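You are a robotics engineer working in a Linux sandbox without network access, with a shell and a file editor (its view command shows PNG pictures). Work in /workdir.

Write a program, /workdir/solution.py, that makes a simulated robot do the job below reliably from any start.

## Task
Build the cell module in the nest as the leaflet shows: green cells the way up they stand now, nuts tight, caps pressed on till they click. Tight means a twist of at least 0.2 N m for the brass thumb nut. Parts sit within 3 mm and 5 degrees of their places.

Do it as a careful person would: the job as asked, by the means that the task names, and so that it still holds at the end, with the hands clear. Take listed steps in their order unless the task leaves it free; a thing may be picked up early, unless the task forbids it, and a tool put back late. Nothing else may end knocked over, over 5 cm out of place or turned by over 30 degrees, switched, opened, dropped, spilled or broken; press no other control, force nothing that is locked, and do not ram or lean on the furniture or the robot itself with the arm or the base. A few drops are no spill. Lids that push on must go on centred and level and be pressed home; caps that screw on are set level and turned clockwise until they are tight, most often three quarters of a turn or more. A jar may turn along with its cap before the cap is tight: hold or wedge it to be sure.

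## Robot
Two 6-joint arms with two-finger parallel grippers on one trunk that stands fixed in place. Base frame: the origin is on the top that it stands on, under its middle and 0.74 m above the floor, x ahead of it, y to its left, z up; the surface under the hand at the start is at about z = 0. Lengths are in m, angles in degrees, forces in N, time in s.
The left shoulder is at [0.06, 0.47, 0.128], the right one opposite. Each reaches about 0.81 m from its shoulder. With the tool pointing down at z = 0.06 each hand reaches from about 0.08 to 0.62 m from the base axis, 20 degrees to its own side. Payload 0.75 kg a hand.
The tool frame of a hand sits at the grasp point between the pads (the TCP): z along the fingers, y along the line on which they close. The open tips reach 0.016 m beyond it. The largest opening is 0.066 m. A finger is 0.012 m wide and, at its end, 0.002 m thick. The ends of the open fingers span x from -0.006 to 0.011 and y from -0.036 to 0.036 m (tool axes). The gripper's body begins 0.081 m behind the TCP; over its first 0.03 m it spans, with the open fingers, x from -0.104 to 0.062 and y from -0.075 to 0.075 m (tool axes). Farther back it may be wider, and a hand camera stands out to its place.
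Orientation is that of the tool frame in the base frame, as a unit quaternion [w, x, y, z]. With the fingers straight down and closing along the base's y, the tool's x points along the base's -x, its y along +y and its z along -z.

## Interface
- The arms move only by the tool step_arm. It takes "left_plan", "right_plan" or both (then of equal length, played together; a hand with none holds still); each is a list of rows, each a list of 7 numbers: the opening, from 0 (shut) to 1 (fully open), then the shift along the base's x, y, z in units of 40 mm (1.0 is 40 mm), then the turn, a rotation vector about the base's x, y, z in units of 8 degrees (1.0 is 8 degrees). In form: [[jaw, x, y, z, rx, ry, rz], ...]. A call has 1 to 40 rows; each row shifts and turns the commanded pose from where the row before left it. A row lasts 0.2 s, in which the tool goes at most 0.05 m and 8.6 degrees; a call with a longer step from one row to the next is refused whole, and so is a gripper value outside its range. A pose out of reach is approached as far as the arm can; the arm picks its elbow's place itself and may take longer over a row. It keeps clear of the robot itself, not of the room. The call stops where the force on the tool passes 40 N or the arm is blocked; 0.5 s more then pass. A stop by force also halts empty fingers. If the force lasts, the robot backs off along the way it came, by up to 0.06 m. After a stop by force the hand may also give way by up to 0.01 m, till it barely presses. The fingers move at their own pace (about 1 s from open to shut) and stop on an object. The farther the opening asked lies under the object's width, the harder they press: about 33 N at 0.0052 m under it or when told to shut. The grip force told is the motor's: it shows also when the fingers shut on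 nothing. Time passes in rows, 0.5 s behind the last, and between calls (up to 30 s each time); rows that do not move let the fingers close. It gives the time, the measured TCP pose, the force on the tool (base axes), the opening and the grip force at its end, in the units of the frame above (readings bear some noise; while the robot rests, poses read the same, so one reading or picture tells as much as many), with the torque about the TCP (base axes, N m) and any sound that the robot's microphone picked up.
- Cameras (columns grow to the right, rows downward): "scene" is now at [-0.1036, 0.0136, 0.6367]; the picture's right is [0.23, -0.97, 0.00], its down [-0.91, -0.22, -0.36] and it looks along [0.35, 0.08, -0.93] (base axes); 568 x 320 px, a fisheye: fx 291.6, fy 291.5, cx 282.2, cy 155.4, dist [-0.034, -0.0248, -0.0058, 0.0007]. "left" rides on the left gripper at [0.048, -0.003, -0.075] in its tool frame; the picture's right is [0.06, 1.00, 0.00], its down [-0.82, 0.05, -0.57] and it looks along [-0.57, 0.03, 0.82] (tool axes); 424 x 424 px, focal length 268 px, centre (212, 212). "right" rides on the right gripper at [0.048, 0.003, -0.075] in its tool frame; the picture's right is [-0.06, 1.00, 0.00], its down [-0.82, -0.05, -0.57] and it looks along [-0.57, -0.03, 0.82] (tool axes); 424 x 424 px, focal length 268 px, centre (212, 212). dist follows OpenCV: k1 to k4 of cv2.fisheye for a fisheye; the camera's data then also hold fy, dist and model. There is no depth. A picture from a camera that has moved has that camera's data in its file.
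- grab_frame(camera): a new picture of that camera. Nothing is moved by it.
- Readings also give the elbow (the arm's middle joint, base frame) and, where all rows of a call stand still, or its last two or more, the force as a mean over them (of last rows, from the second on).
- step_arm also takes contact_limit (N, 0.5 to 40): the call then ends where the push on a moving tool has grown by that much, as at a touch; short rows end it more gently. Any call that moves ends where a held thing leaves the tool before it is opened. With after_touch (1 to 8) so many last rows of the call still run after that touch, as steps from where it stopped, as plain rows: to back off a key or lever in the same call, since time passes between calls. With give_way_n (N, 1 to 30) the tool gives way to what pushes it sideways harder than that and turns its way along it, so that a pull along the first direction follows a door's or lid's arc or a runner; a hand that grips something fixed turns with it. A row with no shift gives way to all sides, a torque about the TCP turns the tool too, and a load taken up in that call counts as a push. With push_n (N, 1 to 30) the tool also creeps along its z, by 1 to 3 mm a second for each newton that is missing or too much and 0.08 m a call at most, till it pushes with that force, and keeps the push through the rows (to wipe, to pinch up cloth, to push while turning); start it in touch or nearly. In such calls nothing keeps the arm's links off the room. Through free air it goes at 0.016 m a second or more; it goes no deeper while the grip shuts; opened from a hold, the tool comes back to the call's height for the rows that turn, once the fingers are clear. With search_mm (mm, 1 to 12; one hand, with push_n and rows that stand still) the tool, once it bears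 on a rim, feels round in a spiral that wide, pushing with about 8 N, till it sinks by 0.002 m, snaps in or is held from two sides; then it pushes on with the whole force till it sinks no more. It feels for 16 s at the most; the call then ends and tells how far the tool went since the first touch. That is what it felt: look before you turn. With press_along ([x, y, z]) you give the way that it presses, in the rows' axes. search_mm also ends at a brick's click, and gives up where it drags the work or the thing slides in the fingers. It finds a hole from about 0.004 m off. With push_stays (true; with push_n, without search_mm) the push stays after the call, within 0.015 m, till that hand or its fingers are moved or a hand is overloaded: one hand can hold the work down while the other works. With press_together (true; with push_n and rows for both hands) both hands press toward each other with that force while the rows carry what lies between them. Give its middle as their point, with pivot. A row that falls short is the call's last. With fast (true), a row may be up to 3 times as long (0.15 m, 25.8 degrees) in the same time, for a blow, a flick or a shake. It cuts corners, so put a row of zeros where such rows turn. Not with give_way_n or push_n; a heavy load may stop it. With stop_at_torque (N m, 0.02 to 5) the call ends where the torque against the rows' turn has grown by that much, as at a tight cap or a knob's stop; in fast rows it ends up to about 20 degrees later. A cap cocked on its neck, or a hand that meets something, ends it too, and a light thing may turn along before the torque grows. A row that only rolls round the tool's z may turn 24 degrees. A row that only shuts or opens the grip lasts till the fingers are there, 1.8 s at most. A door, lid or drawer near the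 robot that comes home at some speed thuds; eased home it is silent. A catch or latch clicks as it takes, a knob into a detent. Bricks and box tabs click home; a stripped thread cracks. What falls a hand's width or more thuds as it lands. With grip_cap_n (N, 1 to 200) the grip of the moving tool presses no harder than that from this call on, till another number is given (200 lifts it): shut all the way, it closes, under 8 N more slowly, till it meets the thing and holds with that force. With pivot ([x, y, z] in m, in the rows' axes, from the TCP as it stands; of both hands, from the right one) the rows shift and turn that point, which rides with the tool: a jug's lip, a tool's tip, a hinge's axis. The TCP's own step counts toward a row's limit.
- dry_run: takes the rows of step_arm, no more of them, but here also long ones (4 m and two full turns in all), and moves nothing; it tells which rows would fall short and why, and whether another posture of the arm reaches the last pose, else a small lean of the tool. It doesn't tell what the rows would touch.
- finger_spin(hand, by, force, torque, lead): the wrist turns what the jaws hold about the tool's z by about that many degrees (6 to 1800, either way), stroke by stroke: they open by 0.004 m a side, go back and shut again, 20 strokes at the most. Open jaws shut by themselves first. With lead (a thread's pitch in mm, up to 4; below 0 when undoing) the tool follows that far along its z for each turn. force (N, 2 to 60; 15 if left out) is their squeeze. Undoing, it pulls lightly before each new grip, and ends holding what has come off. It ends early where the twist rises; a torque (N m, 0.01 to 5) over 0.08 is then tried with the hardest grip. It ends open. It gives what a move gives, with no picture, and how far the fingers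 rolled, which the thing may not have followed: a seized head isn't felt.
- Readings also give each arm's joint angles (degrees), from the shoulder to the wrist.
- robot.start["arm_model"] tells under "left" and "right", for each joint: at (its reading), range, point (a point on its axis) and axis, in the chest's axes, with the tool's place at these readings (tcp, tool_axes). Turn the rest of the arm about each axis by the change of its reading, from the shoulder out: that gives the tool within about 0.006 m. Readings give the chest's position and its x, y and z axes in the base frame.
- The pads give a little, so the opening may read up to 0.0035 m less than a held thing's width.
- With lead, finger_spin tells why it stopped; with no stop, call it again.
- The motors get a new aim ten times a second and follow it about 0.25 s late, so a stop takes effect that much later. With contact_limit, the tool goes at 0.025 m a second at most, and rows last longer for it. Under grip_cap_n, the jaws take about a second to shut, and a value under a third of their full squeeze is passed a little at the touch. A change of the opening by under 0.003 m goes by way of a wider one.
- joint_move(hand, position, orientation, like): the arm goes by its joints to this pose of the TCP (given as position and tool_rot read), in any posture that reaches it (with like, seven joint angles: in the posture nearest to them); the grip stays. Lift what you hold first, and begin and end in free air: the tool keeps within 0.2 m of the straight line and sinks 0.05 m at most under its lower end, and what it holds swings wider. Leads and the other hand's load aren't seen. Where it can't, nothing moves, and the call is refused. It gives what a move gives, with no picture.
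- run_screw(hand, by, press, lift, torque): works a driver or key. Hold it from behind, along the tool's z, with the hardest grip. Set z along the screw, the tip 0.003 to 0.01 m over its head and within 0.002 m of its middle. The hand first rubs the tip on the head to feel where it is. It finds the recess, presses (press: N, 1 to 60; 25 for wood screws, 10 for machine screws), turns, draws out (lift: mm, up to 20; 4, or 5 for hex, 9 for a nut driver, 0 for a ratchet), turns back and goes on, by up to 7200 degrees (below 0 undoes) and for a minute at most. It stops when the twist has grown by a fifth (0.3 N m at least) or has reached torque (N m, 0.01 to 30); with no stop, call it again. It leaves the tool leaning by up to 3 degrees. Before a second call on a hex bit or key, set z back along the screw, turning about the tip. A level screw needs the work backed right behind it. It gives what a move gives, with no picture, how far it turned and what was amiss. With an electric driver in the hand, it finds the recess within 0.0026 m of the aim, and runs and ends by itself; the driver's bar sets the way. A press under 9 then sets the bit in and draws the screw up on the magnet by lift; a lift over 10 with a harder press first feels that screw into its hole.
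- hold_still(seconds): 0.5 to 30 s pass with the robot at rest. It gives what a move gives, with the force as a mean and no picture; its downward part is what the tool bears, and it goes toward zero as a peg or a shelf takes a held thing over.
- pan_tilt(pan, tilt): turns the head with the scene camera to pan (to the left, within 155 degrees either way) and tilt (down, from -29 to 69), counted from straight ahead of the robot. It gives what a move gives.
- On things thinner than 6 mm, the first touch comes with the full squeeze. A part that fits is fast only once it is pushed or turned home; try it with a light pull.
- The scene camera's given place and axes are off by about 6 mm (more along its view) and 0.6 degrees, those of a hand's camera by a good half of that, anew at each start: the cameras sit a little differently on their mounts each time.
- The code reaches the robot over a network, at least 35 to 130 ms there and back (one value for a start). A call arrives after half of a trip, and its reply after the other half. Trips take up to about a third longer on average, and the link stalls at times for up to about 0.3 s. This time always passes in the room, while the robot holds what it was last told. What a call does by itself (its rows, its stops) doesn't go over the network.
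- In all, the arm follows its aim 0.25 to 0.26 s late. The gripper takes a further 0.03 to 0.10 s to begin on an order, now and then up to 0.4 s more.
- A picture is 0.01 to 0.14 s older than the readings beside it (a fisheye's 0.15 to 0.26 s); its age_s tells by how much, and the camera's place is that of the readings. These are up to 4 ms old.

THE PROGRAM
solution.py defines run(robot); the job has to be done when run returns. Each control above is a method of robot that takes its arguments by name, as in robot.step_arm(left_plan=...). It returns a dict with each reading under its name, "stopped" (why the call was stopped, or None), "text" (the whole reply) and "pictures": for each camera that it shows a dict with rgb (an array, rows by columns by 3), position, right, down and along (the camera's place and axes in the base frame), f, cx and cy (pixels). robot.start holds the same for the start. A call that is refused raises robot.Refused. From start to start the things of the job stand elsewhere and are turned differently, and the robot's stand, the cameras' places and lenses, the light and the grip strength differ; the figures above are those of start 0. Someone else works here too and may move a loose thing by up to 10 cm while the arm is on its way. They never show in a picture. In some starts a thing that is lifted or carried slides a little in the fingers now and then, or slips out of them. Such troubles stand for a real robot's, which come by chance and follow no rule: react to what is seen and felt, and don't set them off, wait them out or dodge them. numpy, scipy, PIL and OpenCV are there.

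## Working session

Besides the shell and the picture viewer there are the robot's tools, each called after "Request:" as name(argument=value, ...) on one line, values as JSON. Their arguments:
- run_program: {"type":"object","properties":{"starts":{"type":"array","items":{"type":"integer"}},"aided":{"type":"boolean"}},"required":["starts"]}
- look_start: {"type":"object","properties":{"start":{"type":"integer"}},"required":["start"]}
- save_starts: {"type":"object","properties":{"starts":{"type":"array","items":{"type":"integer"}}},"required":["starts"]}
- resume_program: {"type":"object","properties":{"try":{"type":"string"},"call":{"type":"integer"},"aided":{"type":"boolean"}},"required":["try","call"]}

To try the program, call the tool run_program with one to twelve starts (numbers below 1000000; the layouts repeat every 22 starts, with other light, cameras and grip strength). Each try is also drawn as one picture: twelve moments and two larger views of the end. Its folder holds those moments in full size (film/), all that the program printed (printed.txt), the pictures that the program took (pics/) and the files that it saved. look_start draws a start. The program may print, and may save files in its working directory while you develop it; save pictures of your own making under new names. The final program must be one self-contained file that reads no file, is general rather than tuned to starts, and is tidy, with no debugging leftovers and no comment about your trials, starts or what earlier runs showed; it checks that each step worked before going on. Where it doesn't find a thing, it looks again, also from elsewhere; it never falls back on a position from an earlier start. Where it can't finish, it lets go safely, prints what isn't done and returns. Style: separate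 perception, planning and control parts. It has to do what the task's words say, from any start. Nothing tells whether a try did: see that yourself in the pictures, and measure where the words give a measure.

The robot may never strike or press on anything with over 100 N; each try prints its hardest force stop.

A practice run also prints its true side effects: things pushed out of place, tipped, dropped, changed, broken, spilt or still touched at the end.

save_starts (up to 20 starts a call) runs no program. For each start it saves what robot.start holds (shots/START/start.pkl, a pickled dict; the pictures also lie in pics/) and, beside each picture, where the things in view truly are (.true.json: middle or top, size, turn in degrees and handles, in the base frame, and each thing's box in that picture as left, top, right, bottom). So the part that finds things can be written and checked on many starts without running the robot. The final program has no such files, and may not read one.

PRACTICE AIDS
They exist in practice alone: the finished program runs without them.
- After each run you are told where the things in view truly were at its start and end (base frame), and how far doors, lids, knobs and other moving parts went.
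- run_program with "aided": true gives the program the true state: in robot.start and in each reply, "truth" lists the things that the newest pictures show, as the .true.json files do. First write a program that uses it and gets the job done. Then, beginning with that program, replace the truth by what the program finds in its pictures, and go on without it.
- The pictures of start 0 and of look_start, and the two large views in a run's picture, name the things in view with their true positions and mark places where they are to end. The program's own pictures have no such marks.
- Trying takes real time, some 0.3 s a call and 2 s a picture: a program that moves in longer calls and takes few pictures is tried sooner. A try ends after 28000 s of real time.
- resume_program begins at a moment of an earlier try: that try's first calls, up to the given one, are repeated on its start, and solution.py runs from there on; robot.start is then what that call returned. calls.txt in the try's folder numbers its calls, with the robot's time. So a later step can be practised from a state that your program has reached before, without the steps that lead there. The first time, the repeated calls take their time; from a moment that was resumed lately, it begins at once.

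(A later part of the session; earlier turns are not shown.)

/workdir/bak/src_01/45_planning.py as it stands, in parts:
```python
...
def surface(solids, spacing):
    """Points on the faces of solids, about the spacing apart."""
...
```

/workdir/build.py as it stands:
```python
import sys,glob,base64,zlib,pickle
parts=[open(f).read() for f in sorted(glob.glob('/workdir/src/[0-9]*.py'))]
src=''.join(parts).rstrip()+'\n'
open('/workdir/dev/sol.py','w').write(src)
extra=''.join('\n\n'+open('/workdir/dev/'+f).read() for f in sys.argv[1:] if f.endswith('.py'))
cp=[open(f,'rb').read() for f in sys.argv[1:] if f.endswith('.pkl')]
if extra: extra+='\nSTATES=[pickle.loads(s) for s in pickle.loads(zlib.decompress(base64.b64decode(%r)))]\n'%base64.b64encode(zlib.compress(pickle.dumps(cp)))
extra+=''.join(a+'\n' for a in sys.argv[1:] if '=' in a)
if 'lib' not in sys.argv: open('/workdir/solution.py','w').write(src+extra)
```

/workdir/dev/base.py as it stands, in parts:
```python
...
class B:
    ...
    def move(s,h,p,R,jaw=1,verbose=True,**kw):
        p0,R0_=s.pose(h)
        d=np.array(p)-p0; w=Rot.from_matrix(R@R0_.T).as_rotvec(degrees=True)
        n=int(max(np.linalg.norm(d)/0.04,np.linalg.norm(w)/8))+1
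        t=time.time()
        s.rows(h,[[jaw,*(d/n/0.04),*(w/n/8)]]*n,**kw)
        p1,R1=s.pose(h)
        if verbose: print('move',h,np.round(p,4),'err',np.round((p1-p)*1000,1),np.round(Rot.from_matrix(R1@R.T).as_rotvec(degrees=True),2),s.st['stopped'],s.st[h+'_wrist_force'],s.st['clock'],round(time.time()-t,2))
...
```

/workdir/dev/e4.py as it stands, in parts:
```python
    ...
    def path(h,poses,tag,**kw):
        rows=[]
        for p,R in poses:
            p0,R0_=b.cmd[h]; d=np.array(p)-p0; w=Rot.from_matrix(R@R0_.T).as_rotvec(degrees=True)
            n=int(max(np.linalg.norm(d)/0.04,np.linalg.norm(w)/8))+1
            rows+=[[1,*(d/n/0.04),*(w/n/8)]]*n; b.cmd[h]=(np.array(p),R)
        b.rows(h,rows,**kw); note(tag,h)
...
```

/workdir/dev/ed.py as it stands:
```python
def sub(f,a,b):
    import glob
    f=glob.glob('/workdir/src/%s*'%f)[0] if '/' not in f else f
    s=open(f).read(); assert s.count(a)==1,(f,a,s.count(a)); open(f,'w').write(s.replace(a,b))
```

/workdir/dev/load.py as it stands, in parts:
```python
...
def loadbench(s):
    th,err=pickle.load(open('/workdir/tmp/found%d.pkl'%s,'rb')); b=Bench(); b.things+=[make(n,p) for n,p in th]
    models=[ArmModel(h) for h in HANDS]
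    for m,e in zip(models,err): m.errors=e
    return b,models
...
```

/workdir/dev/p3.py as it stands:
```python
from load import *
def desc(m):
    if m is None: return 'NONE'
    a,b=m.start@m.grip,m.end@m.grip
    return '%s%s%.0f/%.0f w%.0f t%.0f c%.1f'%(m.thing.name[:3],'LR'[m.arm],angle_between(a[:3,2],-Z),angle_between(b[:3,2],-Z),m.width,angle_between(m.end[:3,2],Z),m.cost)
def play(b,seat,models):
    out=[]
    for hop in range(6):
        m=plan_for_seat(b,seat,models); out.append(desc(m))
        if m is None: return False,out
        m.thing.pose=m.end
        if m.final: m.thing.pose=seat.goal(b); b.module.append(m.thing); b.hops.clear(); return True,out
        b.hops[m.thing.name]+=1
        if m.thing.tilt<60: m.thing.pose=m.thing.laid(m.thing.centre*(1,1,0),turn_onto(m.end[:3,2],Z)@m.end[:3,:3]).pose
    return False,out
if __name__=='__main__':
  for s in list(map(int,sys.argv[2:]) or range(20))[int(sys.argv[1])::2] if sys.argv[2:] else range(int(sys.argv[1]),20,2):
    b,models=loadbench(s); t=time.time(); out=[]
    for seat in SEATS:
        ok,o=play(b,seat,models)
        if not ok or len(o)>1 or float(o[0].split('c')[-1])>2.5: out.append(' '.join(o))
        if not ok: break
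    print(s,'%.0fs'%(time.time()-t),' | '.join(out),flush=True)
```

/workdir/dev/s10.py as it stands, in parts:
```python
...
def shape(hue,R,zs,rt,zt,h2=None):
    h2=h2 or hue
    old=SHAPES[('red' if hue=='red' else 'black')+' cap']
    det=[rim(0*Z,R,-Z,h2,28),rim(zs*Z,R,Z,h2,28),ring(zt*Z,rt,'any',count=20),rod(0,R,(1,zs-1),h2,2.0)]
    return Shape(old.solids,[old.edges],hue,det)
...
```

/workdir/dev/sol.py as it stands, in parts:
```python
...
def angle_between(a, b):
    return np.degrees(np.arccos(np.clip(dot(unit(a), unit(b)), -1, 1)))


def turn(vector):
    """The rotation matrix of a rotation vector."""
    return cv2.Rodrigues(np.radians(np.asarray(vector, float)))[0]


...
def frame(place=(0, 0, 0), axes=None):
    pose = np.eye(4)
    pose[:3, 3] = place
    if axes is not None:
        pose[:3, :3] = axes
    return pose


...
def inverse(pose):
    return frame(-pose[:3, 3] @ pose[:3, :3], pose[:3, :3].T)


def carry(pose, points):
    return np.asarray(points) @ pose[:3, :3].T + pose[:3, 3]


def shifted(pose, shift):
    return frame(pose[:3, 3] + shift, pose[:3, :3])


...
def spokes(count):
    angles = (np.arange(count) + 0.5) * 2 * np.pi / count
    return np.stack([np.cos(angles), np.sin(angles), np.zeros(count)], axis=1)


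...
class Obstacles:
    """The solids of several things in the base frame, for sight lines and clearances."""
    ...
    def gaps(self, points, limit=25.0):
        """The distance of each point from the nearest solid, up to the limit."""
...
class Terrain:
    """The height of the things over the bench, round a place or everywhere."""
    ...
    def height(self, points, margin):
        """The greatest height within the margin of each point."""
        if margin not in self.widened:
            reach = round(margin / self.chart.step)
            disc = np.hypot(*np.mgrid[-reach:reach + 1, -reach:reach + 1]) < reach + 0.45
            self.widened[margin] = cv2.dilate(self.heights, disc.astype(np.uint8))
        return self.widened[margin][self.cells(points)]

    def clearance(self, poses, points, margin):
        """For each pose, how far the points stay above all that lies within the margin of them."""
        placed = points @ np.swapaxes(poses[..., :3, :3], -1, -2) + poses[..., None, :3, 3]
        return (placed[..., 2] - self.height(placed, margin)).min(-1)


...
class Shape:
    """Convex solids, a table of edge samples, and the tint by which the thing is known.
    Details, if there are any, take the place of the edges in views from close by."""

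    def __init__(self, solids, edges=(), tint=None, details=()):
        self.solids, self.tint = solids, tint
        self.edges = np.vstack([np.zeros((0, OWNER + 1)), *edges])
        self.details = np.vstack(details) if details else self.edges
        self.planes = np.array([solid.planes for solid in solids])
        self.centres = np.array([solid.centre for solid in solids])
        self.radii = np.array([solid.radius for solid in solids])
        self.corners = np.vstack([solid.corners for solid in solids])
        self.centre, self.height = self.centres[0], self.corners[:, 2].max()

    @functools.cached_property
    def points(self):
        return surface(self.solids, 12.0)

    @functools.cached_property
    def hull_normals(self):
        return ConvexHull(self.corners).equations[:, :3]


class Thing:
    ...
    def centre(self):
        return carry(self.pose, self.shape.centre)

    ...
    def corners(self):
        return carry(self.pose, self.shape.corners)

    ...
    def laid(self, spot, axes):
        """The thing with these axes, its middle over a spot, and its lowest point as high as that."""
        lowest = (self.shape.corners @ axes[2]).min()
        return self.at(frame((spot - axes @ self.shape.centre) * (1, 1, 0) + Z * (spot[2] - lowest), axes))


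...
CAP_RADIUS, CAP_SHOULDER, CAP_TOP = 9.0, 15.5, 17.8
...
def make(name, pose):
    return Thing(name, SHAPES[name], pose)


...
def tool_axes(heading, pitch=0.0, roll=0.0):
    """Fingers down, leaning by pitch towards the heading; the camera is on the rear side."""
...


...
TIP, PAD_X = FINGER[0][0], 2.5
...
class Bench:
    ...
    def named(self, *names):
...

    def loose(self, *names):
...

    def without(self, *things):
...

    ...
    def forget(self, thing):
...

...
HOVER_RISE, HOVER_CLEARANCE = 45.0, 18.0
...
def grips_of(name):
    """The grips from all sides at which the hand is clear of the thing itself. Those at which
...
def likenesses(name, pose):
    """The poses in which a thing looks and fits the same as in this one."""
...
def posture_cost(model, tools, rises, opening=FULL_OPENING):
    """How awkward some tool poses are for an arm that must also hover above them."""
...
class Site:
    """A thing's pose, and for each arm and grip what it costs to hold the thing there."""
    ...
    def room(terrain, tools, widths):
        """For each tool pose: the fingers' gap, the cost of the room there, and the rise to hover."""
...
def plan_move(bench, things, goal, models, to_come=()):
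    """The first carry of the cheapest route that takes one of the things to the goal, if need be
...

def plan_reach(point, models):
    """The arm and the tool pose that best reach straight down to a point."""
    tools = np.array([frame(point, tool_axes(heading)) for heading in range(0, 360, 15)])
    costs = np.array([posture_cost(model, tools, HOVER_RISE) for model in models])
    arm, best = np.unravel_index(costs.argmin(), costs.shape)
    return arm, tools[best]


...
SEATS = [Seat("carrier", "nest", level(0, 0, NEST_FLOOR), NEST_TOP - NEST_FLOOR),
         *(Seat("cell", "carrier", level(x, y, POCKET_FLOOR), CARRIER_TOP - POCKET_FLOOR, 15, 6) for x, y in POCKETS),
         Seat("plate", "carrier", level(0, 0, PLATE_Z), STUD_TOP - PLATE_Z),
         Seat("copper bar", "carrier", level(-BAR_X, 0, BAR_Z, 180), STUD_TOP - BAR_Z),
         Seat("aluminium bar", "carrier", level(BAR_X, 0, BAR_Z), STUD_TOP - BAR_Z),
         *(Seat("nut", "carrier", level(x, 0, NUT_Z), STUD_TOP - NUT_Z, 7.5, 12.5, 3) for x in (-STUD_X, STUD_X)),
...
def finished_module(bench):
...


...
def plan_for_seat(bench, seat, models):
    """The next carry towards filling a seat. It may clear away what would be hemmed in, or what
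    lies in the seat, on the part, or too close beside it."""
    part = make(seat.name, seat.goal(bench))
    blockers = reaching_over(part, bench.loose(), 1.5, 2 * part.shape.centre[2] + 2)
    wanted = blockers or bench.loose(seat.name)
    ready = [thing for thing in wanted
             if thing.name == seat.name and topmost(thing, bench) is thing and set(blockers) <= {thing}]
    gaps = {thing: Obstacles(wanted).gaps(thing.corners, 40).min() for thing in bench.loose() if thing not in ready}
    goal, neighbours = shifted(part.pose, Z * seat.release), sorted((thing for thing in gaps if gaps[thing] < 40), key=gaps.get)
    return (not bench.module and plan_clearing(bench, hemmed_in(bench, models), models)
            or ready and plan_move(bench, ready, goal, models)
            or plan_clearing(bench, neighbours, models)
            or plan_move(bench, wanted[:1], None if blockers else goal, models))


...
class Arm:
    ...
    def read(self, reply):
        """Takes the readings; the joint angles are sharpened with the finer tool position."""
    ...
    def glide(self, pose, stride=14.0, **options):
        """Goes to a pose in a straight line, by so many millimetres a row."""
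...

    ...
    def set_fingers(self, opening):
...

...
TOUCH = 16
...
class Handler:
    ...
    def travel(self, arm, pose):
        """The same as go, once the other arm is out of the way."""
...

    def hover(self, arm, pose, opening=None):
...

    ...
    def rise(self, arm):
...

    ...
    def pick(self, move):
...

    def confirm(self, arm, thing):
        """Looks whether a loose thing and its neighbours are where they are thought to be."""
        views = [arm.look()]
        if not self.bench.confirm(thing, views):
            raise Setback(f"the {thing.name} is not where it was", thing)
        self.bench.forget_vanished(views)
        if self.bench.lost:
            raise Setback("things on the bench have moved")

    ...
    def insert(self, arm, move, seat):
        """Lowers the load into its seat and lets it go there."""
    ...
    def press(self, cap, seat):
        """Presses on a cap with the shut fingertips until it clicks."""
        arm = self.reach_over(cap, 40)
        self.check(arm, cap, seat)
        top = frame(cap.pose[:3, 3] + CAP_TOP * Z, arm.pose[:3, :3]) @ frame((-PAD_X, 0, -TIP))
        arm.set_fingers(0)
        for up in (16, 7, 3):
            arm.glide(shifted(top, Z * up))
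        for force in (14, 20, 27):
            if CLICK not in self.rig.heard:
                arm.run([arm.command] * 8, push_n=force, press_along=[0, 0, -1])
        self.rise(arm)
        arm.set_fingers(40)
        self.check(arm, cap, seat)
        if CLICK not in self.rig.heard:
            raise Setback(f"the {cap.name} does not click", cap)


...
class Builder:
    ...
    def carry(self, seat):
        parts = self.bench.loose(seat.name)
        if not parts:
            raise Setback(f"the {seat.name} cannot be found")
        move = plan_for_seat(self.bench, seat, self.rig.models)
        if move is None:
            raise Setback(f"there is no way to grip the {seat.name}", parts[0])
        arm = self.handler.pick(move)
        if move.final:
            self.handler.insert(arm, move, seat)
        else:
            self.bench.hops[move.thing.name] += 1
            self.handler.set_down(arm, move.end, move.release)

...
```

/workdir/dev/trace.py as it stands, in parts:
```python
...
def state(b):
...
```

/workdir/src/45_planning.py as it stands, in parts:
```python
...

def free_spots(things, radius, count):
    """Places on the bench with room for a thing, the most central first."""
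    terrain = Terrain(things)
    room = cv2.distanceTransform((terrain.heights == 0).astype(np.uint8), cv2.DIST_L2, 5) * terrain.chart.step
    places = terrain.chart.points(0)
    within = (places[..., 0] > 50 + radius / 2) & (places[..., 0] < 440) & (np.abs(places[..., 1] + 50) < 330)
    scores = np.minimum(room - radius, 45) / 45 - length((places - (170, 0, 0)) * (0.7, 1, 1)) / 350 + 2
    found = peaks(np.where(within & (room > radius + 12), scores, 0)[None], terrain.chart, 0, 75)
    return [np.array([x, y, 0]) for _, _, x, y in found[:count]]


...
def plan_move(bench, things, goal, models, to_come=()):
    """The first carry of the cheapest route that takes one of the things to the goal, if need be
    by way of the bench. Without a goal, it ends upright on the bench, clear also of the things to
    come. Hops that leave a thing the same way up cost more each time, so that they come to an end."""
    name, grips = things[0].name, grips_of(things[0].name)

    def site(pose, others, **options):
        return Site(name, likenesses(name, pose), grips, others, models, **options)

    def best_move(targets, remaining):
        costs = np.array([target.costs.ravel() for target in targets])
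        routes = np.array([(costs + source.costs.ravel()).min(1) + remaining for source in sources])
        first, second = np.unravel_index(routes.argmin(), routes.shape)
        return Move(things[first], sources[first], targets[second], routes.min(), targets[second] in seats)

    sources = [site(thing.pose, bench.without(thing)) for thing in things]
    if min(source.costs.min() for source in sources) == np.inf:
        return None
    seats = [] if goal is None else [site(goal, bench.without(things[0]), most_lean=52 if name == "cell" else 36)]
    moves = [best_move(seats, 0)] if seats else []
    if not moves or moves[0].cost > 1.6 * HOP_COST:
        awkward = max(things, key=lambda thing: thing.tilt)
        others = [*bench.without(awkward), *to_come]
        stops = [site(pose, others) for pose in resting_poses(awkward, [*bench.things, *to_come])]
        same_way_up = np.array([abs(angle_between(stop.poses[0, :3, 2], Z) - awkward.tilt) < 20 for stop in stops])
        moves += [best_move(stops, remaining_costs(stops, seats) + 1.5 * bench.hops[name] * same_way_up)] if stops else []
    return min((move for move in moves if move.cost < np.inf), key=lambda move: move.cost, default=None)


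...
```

```bash
cd /workdir && cat src/35_finding.py
```

```text
# ======================================================================================
# Perception: finding the things on the bench
# ======================================================================================


def oblong(long, wide, yaw, reach, step):
    """A mask of a rectangle on a grid."""
    steps = step * np.arange(-math.ceil(reach / step), math.ceil(reach / step) + 1)
    local = np.stack(np.meshgrid(steps, steps, indexing="ij"), axis=-1) @ turn(Z * yaw)[:2, :2]
    return np.prod(ramp(np.array([long, wide]) / 2 - np.abs(local), -step / 2, step / 2), axis=-1)


def peaks(scores, chart, least, apart):
    """The peaks in a stack of score maps, best first: score, map number, x and y."""
    best, found = scores.max(0), []
    places = chart.points(0)[..., :2]
    while best.max() > least and len(found) < 40:
        row, column = np.unravel_index(best.argmax(), best.shape)
        found.append((best[row, column], scores[:, row, column].argmax(), *places[row, column]))
        cv2.circle(best, (int(column), int(row)), round(apart / chart.step), 0, -1)
    return found


class Finder:
    """Lays several views over a part of the bench and proposes poses of things there.
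    Its heights count from a floor, which may be the top of something."""

    def __init__(self, views, area=BENCH, floor=0.0):
        self.views, self.floor = views, floor
        self.fine, self.coarse = area, Chart(area.low, area.high, 4.0)
        self.weights = [view.bench_weight() for view in views]

    def overheads(self, tint, heights, chart, hidden=()):
        """For each height, the share of the views that show the tint at each place."""
        sums = np.zeros((len(heights), *chart.shape, 2), np.float32)
        for view, weight in zip(self.views, self.weights):
            weight = weight.astype(np.float32) * ~view.silhouette([*STANDS, *hidden], 1)
            layer = np.dstack([weight * view.tinted(tint), weight])
            for total, z in zip(sums, heights):
                total += view.lay(layer, chart, self.floor + z)
        return sums[..., 0] / (sums[..., 1] + 0.15)

    def oblongs(self, tint, z, size, yaws, least, hidden=(), border=None, band=10.0):
        """Poses of rectangles that have the tint (or whose border has), unlike their surroundings."""
        chart = self.coarse
        overhead, scores = self.overheads(tint, [z], chart, hidden)[0], []
        reach = math.hypot(*size) / 2 + 1.5 * band
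        for yaw in yaws:
            inside = oblong(*size, yaw, reach, chart.step)
            around = oblong(*np.add(size, 2 * band), yaw, reach, chart.step) - inside
            if border:
                hollow = oblong(*np.subtract(size, 2 * border), yaw, reach, chart.step)
                inside, around = inside - hollow, around + hollow
            kernel = (inside / inside.sum() - around / around.sum()).astype(np.float32)
            scores.append(cv2.filter2D(overhead, -1, kernel, borderType=cv2.BORDER_REPLICATE))
        return [level(x, y, 0, yaws[turned]) for _, turned, x, y in peaks(np.array(scores), chart, least, max(size[1], 16))[:6]]

    def lumps(self, tint, heights, radius, least, hidden=()):
        """The middles of small lumps of a tint."""
        chart = self.fine if radius < 5 else self.coarse
        scores = np.array([cv2.GaussianBlur(overhead, (0, 0), 0.5 * radius / chart.step)
                           for overhead in self.overheads(tint, heights, chart, hidden)])
        return [np.array([x, y, heights[k]]) for _, k, x, y in peaks(scores, chart, least, 2 * radius + 3)]

    def columns(self, tint, heights, least, hidden=()):
        """The feet of upright columns of a tint."""
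        scores = cv2.GaussianBlur(self.overheads(tint, heights, self.coarse, hidden).mean(0), (0, 0), 1.0)
        return [np.array([x, y, 0.0]) for _, _, x, y in peaks(scores[None], self.coarse, least, 17)]


def about_middle(name, middle, axes):
    return frame(middle - axes @ SHAPES[name].centre, axes)


def on_its_side(yaw):
    return turn(Z * yaw) @ turn(Y * 90)


def bar_poses(stud_hole, pin_hole):
    """The poses of a bar with its holes at these points."""
    along = unit(stud_hole - pin_hole)
    across = unit(np.cross(Z, along))
    flat = np.column_stack([along, across, np.cross(along, across)])
    middle = np.array([(BAR_STUD_X + BAR_PIN_X) / 2, 0, BAR_TOP - 1])
    return [frame((stud_hole + pin_hole) / 2, flat @ turn(X * roll)) @ frame(-middle)
            for roll in (0, -35, 35, -70, 70, -105, 105, 180)]


def tilted_poses(name, middle, tilts):
    """Poses of a round thing about a middle, for pairs of a tilt and a step in its direction."""
    return [about_middle(name, middle, turn(Z * yaw) @ turn(Y * tilt)) for tilt, step in tilts for yaw in range(0, 360, step)]


def cell_proposals(finder, known):
    hidden = [thing for thing in known if thing.name in ("leaflet", "cell")]
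    places = [[frame(foot)] for foot in finder.columns("green", (15, 33, 43, 53), 0.25, hidden)]
    for z in (9, 24):
        for pose in finder.oblongs("green", z, (62, 16), np.arange(0, 180, 15.0), 0.4, hidden, band=5):
            places.append([about_middle("cell", pose[:3, 3] + Z * z, on_its_side(yaw_of(pose[:3, 0]) + end))
                           for end in (0, 180)])
    if len(hidden) > 8:
        middles = finder.lumps("green", np.arange(10, 44, 6.0), 14, 0.2, hidden)
        places += [tilted_poses("cell", middle, ((0, 360), (25, 60), (55, 30), (90, 30))) for middle in middles[:4]]
    return places


def bar_proposals(finder, name, known):
    hidden = [thing for thing in known if thing.name in ("leaflet", "cell", "nut")]
    spots = finder.lumps("spot", np.arange(2, 40, 2.5), 1.5, 0.12, hidden)
    pairs = [(a, b) for number, a in enumerate(spots) for b in spots[:number]
             if abs(length(a - b) - (BAR_STUD_X - BAR_PIN_X)) < 4][:6]
    if name == "copper bar":
        for z in (5, 17):
            found = finder.oblongs("copper", z, (88, 18), np.arange(0, 180, 10.0), 0.3, hidden, band=6)
            pairs += [carry(pose, [(36, 0, z), (-36, 0, z)]) for pose in found[:1]]
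    places = [bar_poses(a, b) + bar_poses(b, a) for a, b in pairs]
    for edge in finder.oblongs("line", BAR_WIDE - 1, (88, 5), np.arange(0, 180, 4.0), 0.3, known, band=8)[:3]:
        places.append([edge @ level(along, 0, BAR_WIDE - 1, yaw) @ frame(axes=turn(X * side * 108))
                       @ frame((0, -side * BAR_WIDE / 2, -BAR_TOP / 2))
                       for along in (-4, 4) for yaw in (0, 180) for side in (-1, 1)])
    return places


def proposals(finder, name, known):
    """Where a thing may be: a list of places, each a list of the poses that it may have there."""
    if name in FIXTURES:
        tint, z, size, options = {"nest": ("cream", NEST_TOP, (212, 80), {"border": 10}),
                                  "rest": ("blue", 6, (250, 90), {}), "rack": ("dark", 15, (178, 136), {}),
                                  "leaflet": ("paper", 0, (420, 32), {"band": 20})}[name]
        poses = finder.oblongs(tint, z, size, np.arange(-120, -59, 3.0), 0.12, **options)
        return [[pose @ frame(-16 * Y * (name == "leaflet"))] for pose in poses]
    if name == "cell":
        return cell_proposals(finder, known)
    if name.endswith("bar"):
        return bar_proposals(finder, name, known)
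    shape = SHAPES[name]
    hidden = [thing for thing in known if thing.name == "leaflet" or thing.shape.tint == shape.tint]
    if name in ("carrier", "plate"):
        size = np.array([CARRIER_LONG, CARRIER_WIDE]) + 0.6 * shape.centre[2]
        places = finder.oblongs("dark", shape.centre[2], size, np.arange(0, 180, 4.0), 0.3, hidden)
        return [[make(name, place).laid(place[:3, 3], place[:3, :3] @ turn(X * roll)).pose
                 for roll in ((0, 180) if name == "plate" else (0, -90, 90))] for place in places]
    middles = finder.lumps(shape.tint, np.arange(7, 44, 4.0), NUT_RADIUS if name == "nut" else CAP_RADIUS, 0.4, hidden)
    return [tilted_poses(name, middle, ((0, 360), (35, 60), (90, 30), (145, 60), (180, 360))) for middle in middles[:8]]


def nearest_views(views, point, count=7):
    showing = [view for view in views if view.shows(view.project(point))]
    return sorted(showing, key=lambda view: length(view.eye - point))[:count]


def tint_shown(views, thing, tint, points, obstacles):
    """How much the views show a tint at those of some points of a thing that are in sight."""
    points, values = carry(thing.pose, points), []
    for view in views:
        pixels = view.project(points)
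        columns, rows = pixels[view.shows(pixels) & ~obstacles.hide(view.eye, points)].round().astype(int).T
        values += view.tinted(tint, (rows, columns)).tolist()
    return values


def body_shown(views, thing, obstacles):
    body = thing.shape.solids[0]
    inside = np.vstack([body.centre + share * (body.corners - body.centre) for share in (0.35, 0.8)])
    return tint_shown(views, thing, thing.shape.tint, inside, obstacles)


def aluminium_marks(views, bar, obstacles):
    """A grey bar is told from the grey bench by its dark holes or, if it lies on its side, by the
    bright line of its upper edge, which must stop at its ends."""
    def shown(tint, xs, y, z):
        return np.mean([0.4, *tint_shown(views, bar, tint, [(x, y, z) for x in xs], obstacles)])

    if bar.tilt < 75:
        return ramp(min(shown("spot", [x], 0, BAR_TOP) for x in (BAR_STUD_X, BAR_PIN_X)), -0.2, 0.6)
    upper = math.copysign(BAR_WIDE / 2, bar.pose[2, 1])
    on, *beyond = (shown("line", xs, upper, BAR_TOP / 2) for xs in (range(-40, 41, 10), (-60, -54), (54, 60)))
    return ramp(on - max(beyond), 0, 0.4)


def plate_marks(views, plate, obstacles):
    """The top of the plate has two bright pins, and its underside has none."""
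    upright = plate.tilt < 90
    pins = [(x, 0, PLATE_TOP + z if upright else -z) for x in (-PIN_X, PIN_X) for z in (2, 4, 6)]
    shown = ramp(np.mean([0.5, *tint_shown(views, plate, "glint", pins, obstacles)]), 0.1, 0.4)
    return 0.6 + 0.4 * (shown if upright else 1 - shown)


def conformity(views, things, scene):
    """How well the views bear out the edges and the tint of each of the things, from 0 to 1."""
    obstacles = Obstacles(scene)
    shares, seen = agreement(views, things, scene)
    tints = np.array([np.mean([0.5, *body_shown(views, thing, obstacles)]) for thing in things])
    return shares * seen / (seen + 8) * ramp(tints, 0, 0.7)


def credibility(views, things, scene):
    """The conformity of things of one name, times that of their telling marks if they have any."""
    marks, obstacles = {"aluminium bar": aluminium_marks, "plate": plate_marks}.get(things[0].name), Obstacles(scene)
    return conformity(views, things, scene) * [marks(views, thing, obstacles) if marks else 1 for thing in things]


def plausible(thing, scene):
    """Whether a thing is not inside another, nor partly inside one of its kind. Cells fit into holes."""
    others = [other for other in scene if thing.name != "cell" or other.name not in ("rack", "carrier", "plate")]
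    twins = [other for other in scene if other.name == thing.name]
    return (Obstacles(others).gaps(carry(thing.pose, thing.shape.centres)).min() > -1.5
            and Obstacles(twins).gaps(carry(thing.pose, thing.shape.points)).min() > -3)


def supported(thing, scene):
    return thing.corners[:, 2].min() < 25 or Obstacles(scene).gaps(thing.corners).min() < 6


def at_rest(thing, terrain):
    """The thing as it would rest on the level surface below it that is nearest in height."""
    floors = np.append(terrain.height(carry(thing.pose, thing.shape.points), 0), 0)
    floor = floors[np.abs(floors - thing.corners[:, 2].min()).argmin()]
    return thing.laid(np.append(thing.centre[:2], floor), thing.resting_axes)


def best_fit(views, name, poses, scene):
    """Fits a thing from several poses, both freely and at rest, which is the likelier. Gives the
    best credibility and the thing as it fits there."""
    free = [make(name, pose) for pose in poses]
    views = nearest_views(views, free[0].centre)
    if not views:
        return 0.0, free[0]
    if free[0].shape.radii[0] > 60:
        fit(views, [sliding(thing) for thing in free], scene, (24, 16, 10, 6))
    fit(views, [sliding(thing) if name in FIXTURES else floating(thing, 4, 15) for thing in free], scene, (7, 5, 3, 2))
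    terrain = Terrain(scene, free[0].centre)
    resting = [] if name in FIXTURES else [at_rest(thing, terrain) for thing in free]
    things = free + resting
    for thing in free:
        thing.pose = shifted(thing.pose, -Z * min(0, thing.corners[:, 2].min() + 1.5))
    fit(views, [sliding(thing, 3, 6) for thing in things], scene, (4, 3, 2))
    scores = credibility(views, things, scene) * [plausible(thing, scene) and supported(thing, scene) for thing in things]
    scores *= 1 if len(views) > 1 or name in FIXTURES else 0.5
    best = np.argmax(scores * [(1 if thing in resting else 0.88) - 0.1 * ramp(thing.tilt, 30, 150) for thing in things])
    return scores[best], things[best]


def recognise(finder, name, known, least):
    """The things of a name that the views show besides the known ones, best first. Finds that
    are much weaker than the best are left for the next time, when more is known."""
    fits = [best_fit(finder.views, name, [shifted(pose, Z * finder.floor) for pose in poses], known)
            for poses in proposals(finder, name, known)]
    found = []
    for score, thing in sorted(fits, key=lambda entry: -entry[0]):
        if score > least and plausible(thing, found):
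            found.append(thing)
            least = max(least, 0.65 * score)
    return found


def end_mark(name, view, pixels):
    """A logarithm of brightness on rings of pixels round an end: for a cell or cap the rim's over
    the middle's, and for a nut its span across the rings, which is small unless the hub is there."""
    colours = cv2.remap(view.image, pixels.astype(np.float32), None, cv2.INTER_LINEAR)
    shades = np.log(colours[..., 2 if name == "cell" else 0] + 0.02)
    return np.median(np.ptp(shades, axis=0)) if name == "nut" else np.median(shades[0]) - np.median(shades[1])


def end_marks(views, thing, scene):
    """The marks of the bottom and the top of a round thing, and how well the views show them."""
    radii = {"cell": (7.9, 2.5), "nut": (5, 6, 7, 8)}.get(thing.name, (6.6, 2.5))
    obstacles, sums = Obstacles(scene), np.zeros((2, 2))
    for view, end in itertools.product(views, (0, 1)):
        points = carry(thing.pose, np.vstack([radius * spokes(16) for radius in radii]) + end * thing.shape.height * Z)
        sight, pixels = view.eye - points.mean(0), view.project(points)
        weight = ramp((2 * end - 1) * thing.pose[:3, 2] @ sight * view.matrix[0, 0] / (sight @ sight), 0.35, 1.0)
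        if weight and (view.shows(pixels) & ~obstacles.hide(view.eye, points)).mean() > 0.85:
            sums[end] += weight * end_mark(thing.name, view, pixels.reshape(-1, 16, 2)), weight
    return sums[:, 0] / np.maximum(sums[:, 1], 1e-6), sums[:, 1]
```

```bash
cd /workdir/dev && cat > mc1.py <<'E'
from p3 import *
WAYS={'cell':[('side',turn(Y*90))],'nut':[('up',np.eye(3)),('down',turn(Y*180)),('side',turn(Y*90))],
 'black cap':[('up',np.eye(3)),('down',turn(Y*180)),('side',turn(Y*90))],
 'copper bar':[('up',np.eye(3)),('side',turn(X*107)),('side',turn(X*-107)),('down',turn(X*180)@turn(Y*20))]}
def scene(name,k,axes,rng,far=70):
    b,models=loadbench(int(rng.integers(0,20))); b.things=[t for t in b.things if t not in b.loose()]
    mod=finished_module(b)[:k]; b.things+=mod; b.module+=mod; nest=b.named('nest')[0]; ter=Terrain(b.things,nest.centre)
    while True:
        p=carry(nest.pose,[rng.uniform(-125-far,125+far),rng.uniform(-52-far,52+far),0]); t=make(name,frame(p,turn(Z*rng.uniform(0,360))@axes)); t=t.laid(p*(1,1,0),t.resting_axes)
        h=ter.height(carry(t.pose,t.shape.points),0)
        if np.ptp(h)<0.5 and h.max()<13: t.pose=shifted(t.pose,Z*h.max()); break
    b.things.append(t); return b,models,t,carry(inverse(nest.pose),t.centre)
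if __name__=='__main__':
  rng=np.random.default_rng(int(sys.argv[1]))
  for name,k in ((('cell',12),('nut',17),('black cap',18)),(('copper bar',14),))[int(sys.argv[1])%2]:
    for way,axes in WAYS[name]:
        bad=[]; N=int(sys.argv[2]); t0=time.time()
        for _ in range(N):
            b,models,t,loc=scene(name,k,axes,rng); ok,out=play(b,SEATS[k],models)
            if not ok: bad.append('(%.0f,%.0f)%d'%(loc[0],loc[1],len(out)))
        print(name,way,'%d/%d'%(len(bad),N),' '.join(bad),'%.0fs'%(time.time()-t0),flush=True)
E
(OMP_NUM_THREADS=1 timeout 560 python mc1.py 0 16 > ../tmp/mc0.txt 2>&1 &  OMP_NUM_THREADS=1 timeout 560 python mc1.py 1 16 > ../tmp/mc1.txt 2>&1; wait); cat ../tmp/mc0.txt ../tmp/mc1.txt
```

```text
cell side 0/16  25s
nut up 0/16  2s
nut down 0/16  69s
nut side 0/16  42s
black cap up 0/16  2s
black cap down 0/16  72s
black cap side 3/16 (-127,64)1 (-143,4)1 (-99,67)1 37s
copper bar up 0/16  2s
copper bar side 0/16  100s
copper bar side 0/16  100s
copper bar down 0/16  111s
```

```bash
cd /workdir && python - <<'E'
import sys; sys.path.insert(0,'/workdir/dev')
from ed import sub
sub('45','''def plan_reach(point, models):''','''class Shove:
    """A straight stroke of the shut fingertips that slides a thing to where it can be gripped."""

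    def __init__(self, thing, arm, start, end, cost):
        self.thing, self.arm, self.start, self.end, self.cost = thing, arm, start, end, cost


def plan_shove(thing, others, models):
    """The best shove for a thing that lies too close to others for any grip; None if it is stuck."""
    around, everything = Terrain(others, thing.centre), Terrain([*others, thing], thing.centre)
    contact = np.append(thing.centre[:2], min(thing.centre[2] + 5, thing.corners[:, 2].max() - 4))
    shoves = []
    for way in spokes(16):
        slid = np.array([shifted(thing.pose, way * distance) for distance in (10, 20, 30, 40, 50)])
        if around.clearance(slid, thing.shape.points, 6).min() < -4:
            continue
        stances = [turn(np.cross(way, Z) * lean) @ tool_axes(heading) for lean in (0, 18, 36) for heading in range(0, 360, 30)]
        starts = np.array([fingertips_at(contact - way * back, axes) for back in (12, 18, 26, 42) for axes in stances])
        ends = np.array([fingertips_at(contact + way * 32, start[:3, :3]) for start in starts])
        shut = np.zeros(len(starts))
        common = (Site(thing.name, likenesses(thing.name, slid[3]), grips_of(thing.name), others, models).costs.min()
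                  + Site.room(everything, starts, shut)[1] + angle_between(starts[:, :3, 2], -Z) / 18
                  + np.max([Site.room(around, tools, shut)[1] for tools in np.linspace(starts, ends, 7)], axis=0))
        for number, model in enumerate(models):
            costs = common + posture_cost(model, starts, HOVER_RISE) + posture_cost(model, ends, HOVER_RISE)
            shoves.append(Shove(thing, number, starts[costs.argmin()], ends[costs.argmin()], costs.min()))
    return min((shove for shove in shoves if shove.cost < np.inf), key=lambda shove: shove.cost, default=None)


def plan_reach(point, models):''')
sub('45','''@functools.cache
def hand_tree(opening):''','''def fingertips_at(point, axes):
    """The tool pose that has the middle of the fingertips at a point."""
    return frame(point, axes) @ frame((-PAD_X, 0, -TIP))


@functools.cache
def hand_tree(opening):''')
sub('60','''        top = frame(cap.pose[:3, 3] + CAP_TOP * Z, arm.pose[:3, :3]) @ frame((-PAD_X, 0, -TIP))
''','''        top = fingertips_at(cap.pose[:3, 3] + CAP_TOP * Z, arm.pose[:3, :3])
''')
sub('48','''    """The next carry towards filling a seat. It may clear away what would be hemmed in, or what
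    lies in the seat, on the part, or too close beside it."""''','''    """The next carry towards filling a seat or, if no grip will do, a shove. It may clear away what
    would be hemmed in, or what lies in the seat, on the part, or too close beside it."""''')
sub('48','''            or plan_move(bench, wanted[:1], None if blockers else goal, models))''','''            or plan_move(bench, wanted[:1], None if blockers else goal, models)
            or plan_shove(wanted[0], bench.without(wanted[0]), models))''')
sub('60','''    def confirm(self, arm, thing):''','''    def shove(self, shove):
        """Slides a thing along, slowly and gently. It has to be looked for again after that."""
        arm = self.rig.arms[shove.arm]
        arm.jaw = 1.0
        self.travel(arm, self.hover(arm, shove.start))
        self.confirm(arm, shove.thing)
        arm.set_fingers(1)
        for pose in (shifted(shove.start, 12 * Z), shove.start, shove.end):
            if arm.glide(pose, 4, contact_limit=TOUCH)["stopped"]:
                break
        self.rise(arm)
        self.bench.forget(shove.thing)

    def confirm(self, arm, thing):''')
sub('70','''        arm = self.handler.pick(move)
''','''        if isinstance(move, Shove):
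            return self.handler.shove(move)
        arm = self.handler.pick(move)
''')
E
python build.py lib; cd dev; cat > mc2.py <<'E'
from mc1 import *
def sd(s): return 'NONE' if s is None else 'SHOVE %s c%.1f from %s way %s lean %.0f'%('LR'[s.arm],s.cost,carry(s.start,[PAD_X,0,TIP]).round(0),(s.end-s.start)[:2,3].round(0),angle_between(s.start[:3,2],-Z))
if __name__=='__main__':
    R=Run('039_start65'); b=R.state(401); t=make('copper bar',frame((183.9,-63.6,11.4),turn([-96.5,58.6,-41.9]))); b.bench.things.append(t)
    t0=time.time(); print(sd(plan_for_seat(b.bench,SEATS[14],b.rig.models)),time.time()-t0); print(t.pose.round(2))
    rng=np.random.default_rng(5)
    for name,k,axes in (('black cap',18,turn(Y*90)),('cell',12,turn(Y*90)),('nut',17,turn(Y*90))):
      for _ in range(60):
        b,models,t,loc=scene(name,k,axes,rng,30)
        if Site(name,likenesses(name,t.pose),grips_of(name),b.without(t),models).costs.min()==np.inf:
            t0=time.time(); print(name,loc.round(0),'rest',carry(inverse(b.named('rest')[0].pose),t.centre).round(0),t.centre.round(0),t.pose[:2,2].round(1),sd(plan_shove(t,b.without(t),models)),'%.1f'%(time.time()-t0),flush=True)
E
OMP_NUM_THREADS=1 python mc2.py
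```

```text
SHOVE R c8.7 from [207. -49.  16.] way [-48. -32.] lean 0 1.1290946006774902
[[  0.46  -0.29   0.84 183.9 ]
 [ -0.89  -0.15   0.44 -63.6 ]
 [  0.    -0.95  -0.32  11.4 ]
 [  0.     0.     0.     1.  ]]
black cap [-138.  -19.    9.] rest [-138. -149.    9.] [253. 236.   9.] [-0.8  0.5] NONE 0.2
black cap [-149.   34.    9.] rest [-138.  -82.    9.] [306. 148.   9.] [1. 0.] NONE 0.1
black cap [ 44. -64.   9.] rest [  44. -195.    9.] [210. -45.   9.] [-0.4 -0.9] NONE 0.5
black cap [-142.    5.    9.] rest [-131. -112.    9.] [277. 141.   9.] [-1.   0.1] SHOVE L c2.6 from [318. 133.  13.] way [-73.  14.] lean 0 0.1
black cap [-149.    9.    9.] rest [-149. -121.    9.] [285.  96.   9.] [-1.   0.1] NONE 0.0
black cap [141. -34.   9.] rest [ 142. -164.    9.] [246. -39.   9.] [-0.9  0.3] SHOVE R c2.1 from [220. -34.  13.] way [ 57. -11.] lean 0 0.6
black cap [131. -65.   9.] rest [ 131. -195.    9.] [205. -33.   9.] [ 0.6 -0.8] SHOVE R c0.2 from [240. -56.  13.] way [-62.  41.] lean 0 0.5
black cap [  2. -65.   9.] rest [  -8. -181.    9.] [213.  -2.   9.] [ 0.1 -1. ] NONE 0.5
black cap [-151.   82.    9.] rest [-151.  -48.    9.] [358.  98.   9.] [ 1.  -0.3] NONE 0.0
black cap [-133.  -56.    9.] rest [-182. -153.    9.] [113.  32.   9.] [0.4 0.9] SHOVE L c4.5 from [134.  47.  13.] way [-48. -32.] lean 18 0.4
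black cap [127.  63.   9.] rest [128. -67.   9.] [ 332. -177.    9.] [0.7 0.7] SHOVE R c2.8 from [ 337. -151.   13.] way [-11. -57.] lean 0 0.2
black cap [26. 73.  9.] rest [ 26. -57.   9.] [352.  77.   9.] [0.4 0.9] NONE 0.0
black cap [-142.    6.    9.] rest [-142. -124.    9.] [224.  96.   9.] [-0.7 -0.7] SHOVE L c2.3 from [265.  87.  13.] way [-73.  14.] lean 0 0.1
black cap [-15. -66.   9.] rest [ -14. -197.    9.] [205. 113.   9.] [-0.6  0.8] NONE 0.5
black cap [133.  53.   9.] rest [129. -82.   9.] [ 328. -130.    9.] [0.8 0.6] NONE 0.2
black cap [-115.   69.    9.] rest [-114.  -62.    9.] [345. 113.   9.] [ 0.4 -0.9] NONE 0.0
black cap [-152.   14.    9.] rest [-151. -116.    9.] [234. 104.   9.] [-0.8 -0.6] NONE 0.0
black cap [ 1. 73.  9.] rest [  1. -57.   9.] [342. -51.   9.] [0.2 1. ] NONE 0.0
cell [-87.  71.   9.] rest [-91. -59.   9.] [342.  86.   9.] [-0.1  1. ] NONE 0.0
cell [28. 70.  9.] rest [ 27. -60.   9.] [ 345. -127.    9.] [ 0. -1.] NONE 0.0
cell [-82.  67.   9.] rest [-81. -63.   9.] [294. 183.   9.] [-0.2 -1. ] NONE 0.0
cell [-8. 66.  9.] rest [ -9. -64.   9.] [341. -91.   9.] [-0.1  1. ] NONE 0.0
cell [-154.   81.    9.] rest [-158.  -50.    9.] [352. 152.   9.] [-1.   0.1] NONE 0.0
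cell [20. 74.  9.] rest [ 20. -56.   9.] [293. -67.   9.] [-0. -1.] NONE 0.0
cell [-148.    7.    9.] rest [-190.  -88.    9.] [176.  47.   9.] [-0.9 -0.3] NONE 0.0
nut [-148.   60.   13.] rest [-185.  -35.   13.] [229.  47.  13.] [ 1.  -0.2] SHOVE L c3.0 from [188.  55.  18.] way [ 73. -14.] lean 0 0.2
nut [-71. -71.  13.] rest [-121. -173.   13.] [ 98. -30.  13.] [0.3 0.9] NONE 0.3
```

```bash
cd /workdir && python - <<'E'
import re
p='src/45_planning.py'; s=open(p).read()
a=s.index('def plan_shove('); b=s.index('def plan_reach(')
s=s[:a]+'''def plan_shove(thing, others, models, distance):
    """The best shove by a distance, for a thing that lies too close to others for any grip."""
    around, everything = Terrain(others, thing.centre), Terrain([*others, thing], thing.centre)
    contact = np.append(thing.centre[:2], min(thing.centre[2] + 5, thing.corners[:, 2].max() - 4))
    stances = [tool_axes(*angles) for angles in itertools.product(range(0, 360, 30), (-20, 0, 20, 35), (-20, 0, 20))]
    skin, shut, shoves = surface(thing.shape.solids, 3.0), np.zeros(len(stances)), []
    for way in spokes(48):
        slid = np.linspace(shifted(thing.pose, 6 * way), shifted(thing.pose, distance * way), 40)
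        if around.clearance(slid, skin, 0).min() < -3:
            continue
        behind = contact - np.arange(0, 70, 2)[:, None] * way
        tips = behind[np.argmax(Obstacles([thing]).gaps(behind) > 9)] + np.linspace(0, distance + 6, 8)[:, None] * way
        strokes = np.array([[fingertips_at(tip, axes) for axes in stances] for tip in tips])
        common = (Site(thing.name, likenesses(thing.name, slid[-1]), grips_of(thing.name), others, models).costs.min()
                  + Site.room(everything, strokes[0], shut)[1] + angle_between(strokes[0, :, :3, 2], -Z) / 18
                  + np.max([Site.room(around, tools, shut)[1] for tools in strokes[1:]], axis=0))
        for number, model in enumerate(models):
            costs = common + sum(posture_cost(model, tools, HOVER_RISE) for tools in strokes[[0, -1]])
            shoves.append(Shove(thing, number, *strokes[[0, -1], costs.argmin()], costs.min()))
    return cheapest(shoves)


'''+s[b:]
s=s.replace('''    return min((move for move in moves if move.cost < np.inf), key=lambda move: move.cost, default=None)
''','''    return cheapest(moves)
''').replace('''def free_spots(things''','''def cheapest(plans):
    return min((plan for plan in plans if plan.cost < np.inf), key=lambda plan: plan.cost, default=None)


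def free_spots(things''')
open(p,'w').write(s)
import sys; sys.path.insert(0,'/workdir/dev')
from ed import sub
sub('48','''            or plan_shove(wanted[0], bench.without(wanted[0]), models))''','''            or next(filter(None, shoves), None))''')
sub('48','''    return (not bench.module and plan_clearing''','''    shoves = (plan_shove(wanted[0], bench.without(wanted[0]), models, distance) for distance in (40, 20, 80, 130))
    return (not bench.module and plan_clearing''')
E
python build.py lib; cd dev; sed -i 's/sd(plan_shove(t,b.without(t),models))/sd(plan_for_seat(b,SEATS[k],models))/' mc2.py; OMP_NUM_THREADS=1 python mc2.py
```

```text
SHOVE R c9.2 from [206. -39.  16.] way [-30. -35.] lean 0 2.9645042419433594
[[  0.46  -0.29   0.84 183.9 ]
 [ -0.89  -0.15   0.44 -63.6 ]
 [  0.    -0.95  -0.32  11.4 ]
 [  0.     0.     0.     1.  ]]
black cap [-138.  -19.    9.] rest [-138. -149.    9.] [253. 236.   9.] [-0.8  0.5] SHOVE L c1.2 from [275. 235.  13.] way [-46.   3.] lean 20 1.7
black cap [-149.   34.    9.] rest [-138.  -82.    9.] [306. 148.   9.] [1. 0.] SHOVE L c2.6 from [324. 147.  13.] way [-86.   6.] lean 0 3.2
black cap [ 44. -64.   9.] rest [  44. -195.    9.] [210. -45.   9.] [-0.4 -0.9] SHOVE R c5.0 from [221. -29.  13.] way [-26. -38.] lean 20 2.7
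black cap [-142.    5.    9.] rest [-131. -112.    9.] [277. 141.   9.] [-1.   0.1] SHOVE L c2.2 from [296. 135.  13.] way [-44.  15.] lean 20 1.3
black cap [-149.    9.    9.] rest [-149. -121.    9.] [285.  96.   9.] [-1.   0.1] SHOVE L c3.5 from [303.  95.  13.] way [-46.   3.] lean 0 1.3
black cap [141. -34.   9.] rest [ 142. -164.    9.] [246. -39.   9.] [-0.9  0.3] SHOVE R c1.2 from [266. -40.  13.] way [-46.   3.] lean 20 2.7
black cap [131. -65.   9.] rest [ 131. -195.    9.] [205. -33.   9.] [ 0.6 -0.8] SHOVE R c0.8 from [197. -15.  13.] way [ 20. -41.] lean 0 2.8
black cap [  2. -65.   9.] rest [  -8. -181.    9.] [213.  -2.   9.] [ 0.1 -1. ] SHOVE R c5.9 from [219. -21.  13.] way [-15.  44.] lean 20 2.3
black cap [-151.   82.    9.] rest [-151.  -48.    9.] [358.  98.   9.] [ 1.  -0.3] SHOVE L c8.9 from [340. 102.  13.] way [45. -9.] lean 0 1.1
black cap [-133.  -56.    9.] rest [-182. -153.    9.] [113.  32.   9.] [0.4 0.9] SHOVE L c1.8 from [132.  28.  13.] way [-45.   9.] lean 20 2.5
black cap [127.  63.   9.] rest [128. -67.   9.] [ 332. -177.    9.] [0.7 0.7] SHOVE R c1.5 from [ 327. -155.   13.] way [  9. -45.] lean 20 1.7
black cap [26. 73.  9.] rest [ 26. -57.   9.] [352.  77.   9.] [0.4 0.9] SHOVE L c3.0 from [354.  97.  13.] way [  -9. -136.] lean 20 2.1
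black cap [-142.    6.    9.] rest [-142. -124.    9.] [224.  96.   9.] [-0.7 -0.7] SHOVE L c2.2 from [243.  89.  13.] way [-44.  15.] lean 20 1.1
black cap [-15. -66.   9.] rest [ -14. -197.    9.] [205. 113.   9.] [-0.6  0.8] SHOVE L c2.6 from [212. 133.  13.] way [-15. -44.] lean 20 2.8
black cap [133.  53.   9.] rest [129. -82.   9.] [ 328. -130.    9.] [0.8 0.6] SHOVE R c1.6 from [ 330. -106.   13.] way [ -3. -46.] lean 20 2.1
black cap [-115.   69.    9.] rest [-114.  -62.    9.] [345. 113.   9.] [ 0.4 -0.9] SHOVE L c4.0 from [334.  91.  13.] way [20. 41.] lean 20 0.8
black cap [-152.   14.    9.] rest [-151. -116.    9.] [234. 104.   9.] [-0.8 -0.6] SHOVE L c1.6 from [258. 105.  13.] way [-46.  -3.] lean 0 1.0
black cap [ 1. 73.  9.] rest [  1. -57.   9.] [342. -51.   9.] [0.2 1. ] SHOVE R c5.2 from [343. -71.  13.] way [ -9. 136.] lean 28 3.0
cell [-87.  71.   9.] rest [-91. -59.   9.] [342.  86.   9.] [-0.1  1. ] SHOVE L c2.6 from [339.  42.  14.] way [ 3. 46.] lean 0 0.9
cell [28. 70.  9.] rest [ 27. -60.   9.] [ 345. -127.    9.] [ 0. -1.] SHOVE R c9.9 from [348. -85.  14.] way [ -2. -26.] lean 0 3.8
cell [-82.  67.   9.] rest [-81. -63.   9.] [294. 183.   9.] [-0.2 -1. ] SHOVE L c5.4 from [285. 142.  14.] way [ 9. 45.] lean 0 0.5
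cell [-8. 66.  9.] rest [ -9. -64.   9.] [341. -91.   9.] [-0.1  1. ] SHOVE R c11.2 from [ 338. -133.   14.] way [ 3. 46.] lean 28 1.3
cell [-154.   81.    9.] rest [-158.  -50.    9.] [352. 152.   9.] [-1.   0.1] SHOVE L c7.0 from [311. 155.  14.] way [46. -3.] lean 20 2.0
cell [20. 74.  9.] rest [ 20. -56.   9.] [293. -67.   9.] [-0. -1.] SHOVE R c10.8 from [296. -25.  14.] way [ -6. -86.] lean 0 3.9
cell [-148.    7.    9.] rest [-190.  -88.    9.] [176.  47.   9.] [-0.9 -0.3] SHOVE L c7.0 from [219.  50.  14.] way [-46.  -3.] lean 0 0.5
nut [-148.   60.   13.] rest [-185.  -35.   13.] [229.  47.  13.] [ 1.  -0.2] SHOVE L c1.4 from [210.  54.  18.] way [ 44. -15.] lean 0 1.6
nut [-71. -71.  13.] rest [-121. -173.   13.] [ 98. -30.  13.] [0.3 0.9] NONE 6.2
```

```bash
cd /workdir && python build.py trace.py runs/039_start65/cp374.pkl MAXCALLS=1500 UPTO=16
```

```text
(no output)
```

Request:
resume_program(try="039_start65", call=374, aided=true)

```text
start 65: the program ran to its end; ended at 3622 s after 1006 calls; force stops 0; side effects: none; picture: runs/040_start65/film.png
truly, at the start (base frame, m): black cell carrier middle [0.225, -0.356, 0.042], turned 99.0 degrees; green battery cell middle [0.386, 0.15, 0.033], turned -95.0 degrees; green battery cell middle [0.287, 0.403, 0.033], turned -106.0 degrees; green battery cell middle [0.185, 0.061, 0.033], turned 33.0 degrees; green battery cell middle [0.098, 0.024, 0.033], turned -76.0 degrees; green battery cell middle [0.221, 0.158, 0.033], turned -117.0 degrees; green battery cell middle [0.226, 0.277, 0.033], turned -16.0 degrees; green battery cell middle [0.212, 0.447, 0.033], turned 150.0 degrees; green battery cell middle [0.466, 0.153, 0.033], turned 73.0 degrees; green battery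 cell middle [0.488, 0.319, 0.033], turned 179.0 degrees; green battery cell middle [0.143, 0.216, 0.033], turned -120.0 degrees; green battery cell middle [0.383, 0.41, 0.033], turned -147.0 degrees; green battery cell middle [0.223, 0.371, 0.033], turned -178.0 degrees; black top plate middle [0.461, -0.3, 0.009], turned 102.0 degrees; aluminium busbar middle [0.371, -0.217, 0.016], turned -175.0 degrees; copper busbar middle [0.201, -0.057, 0.011], turned -90.0 degrees
truly, at the end (base frame, m): black cell carrier middle [0.275, 0.0, 0.054], turned 90.0 degrees; green battery cell middle [0.262, -0.006, 0.049], turned -120.0 degrees; green battery cell middle [0.262, 0.06, 0.049], turned 97.0 degrees; green battery cell middle [0.286, -0.038, 0.049], turned 13.0 degrees; green battery cell middle [0.287, -0.017, 0.049], turned -129.0 degrees; green battery cell middle [0.263, -0.049, 0.049], turned -135.0 degrees; green battery cell middle [0.287, 0.005, 0.049], turned -15.0 degrees; green battery cell middle [0.262, 0.038, 0.049], turned 108.0 degrees; green battery cell middle [0.287, 0.027, 0.049], turned 44.0 degrees; green battery cell middle [0.262, -0.027, 0.049], turned 114.0 degrees; green battery cell middle [0.262, 0.017, 0.049], turned -119.0 degrees; green battery cell middle [0.287, 0.05, 0.049], turned 164.0 degrees; green battery cell middle [0.287, -0.06, 0.049], turned 132.0 degrees; black top plate middle [0.275, -0.001, 0.08], turned 90.0 degrees; aluminium busbar middle [0.264, -0.074, 0.092], turned -125.0 degrees; copper busbar middle [0.274, 0.049, 0.092], turned 89.0 degrees
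Not fitted: aluminium bar, nut, nut, black cap, red cap. Last trouble: the aluminium bar cannot be found.
```

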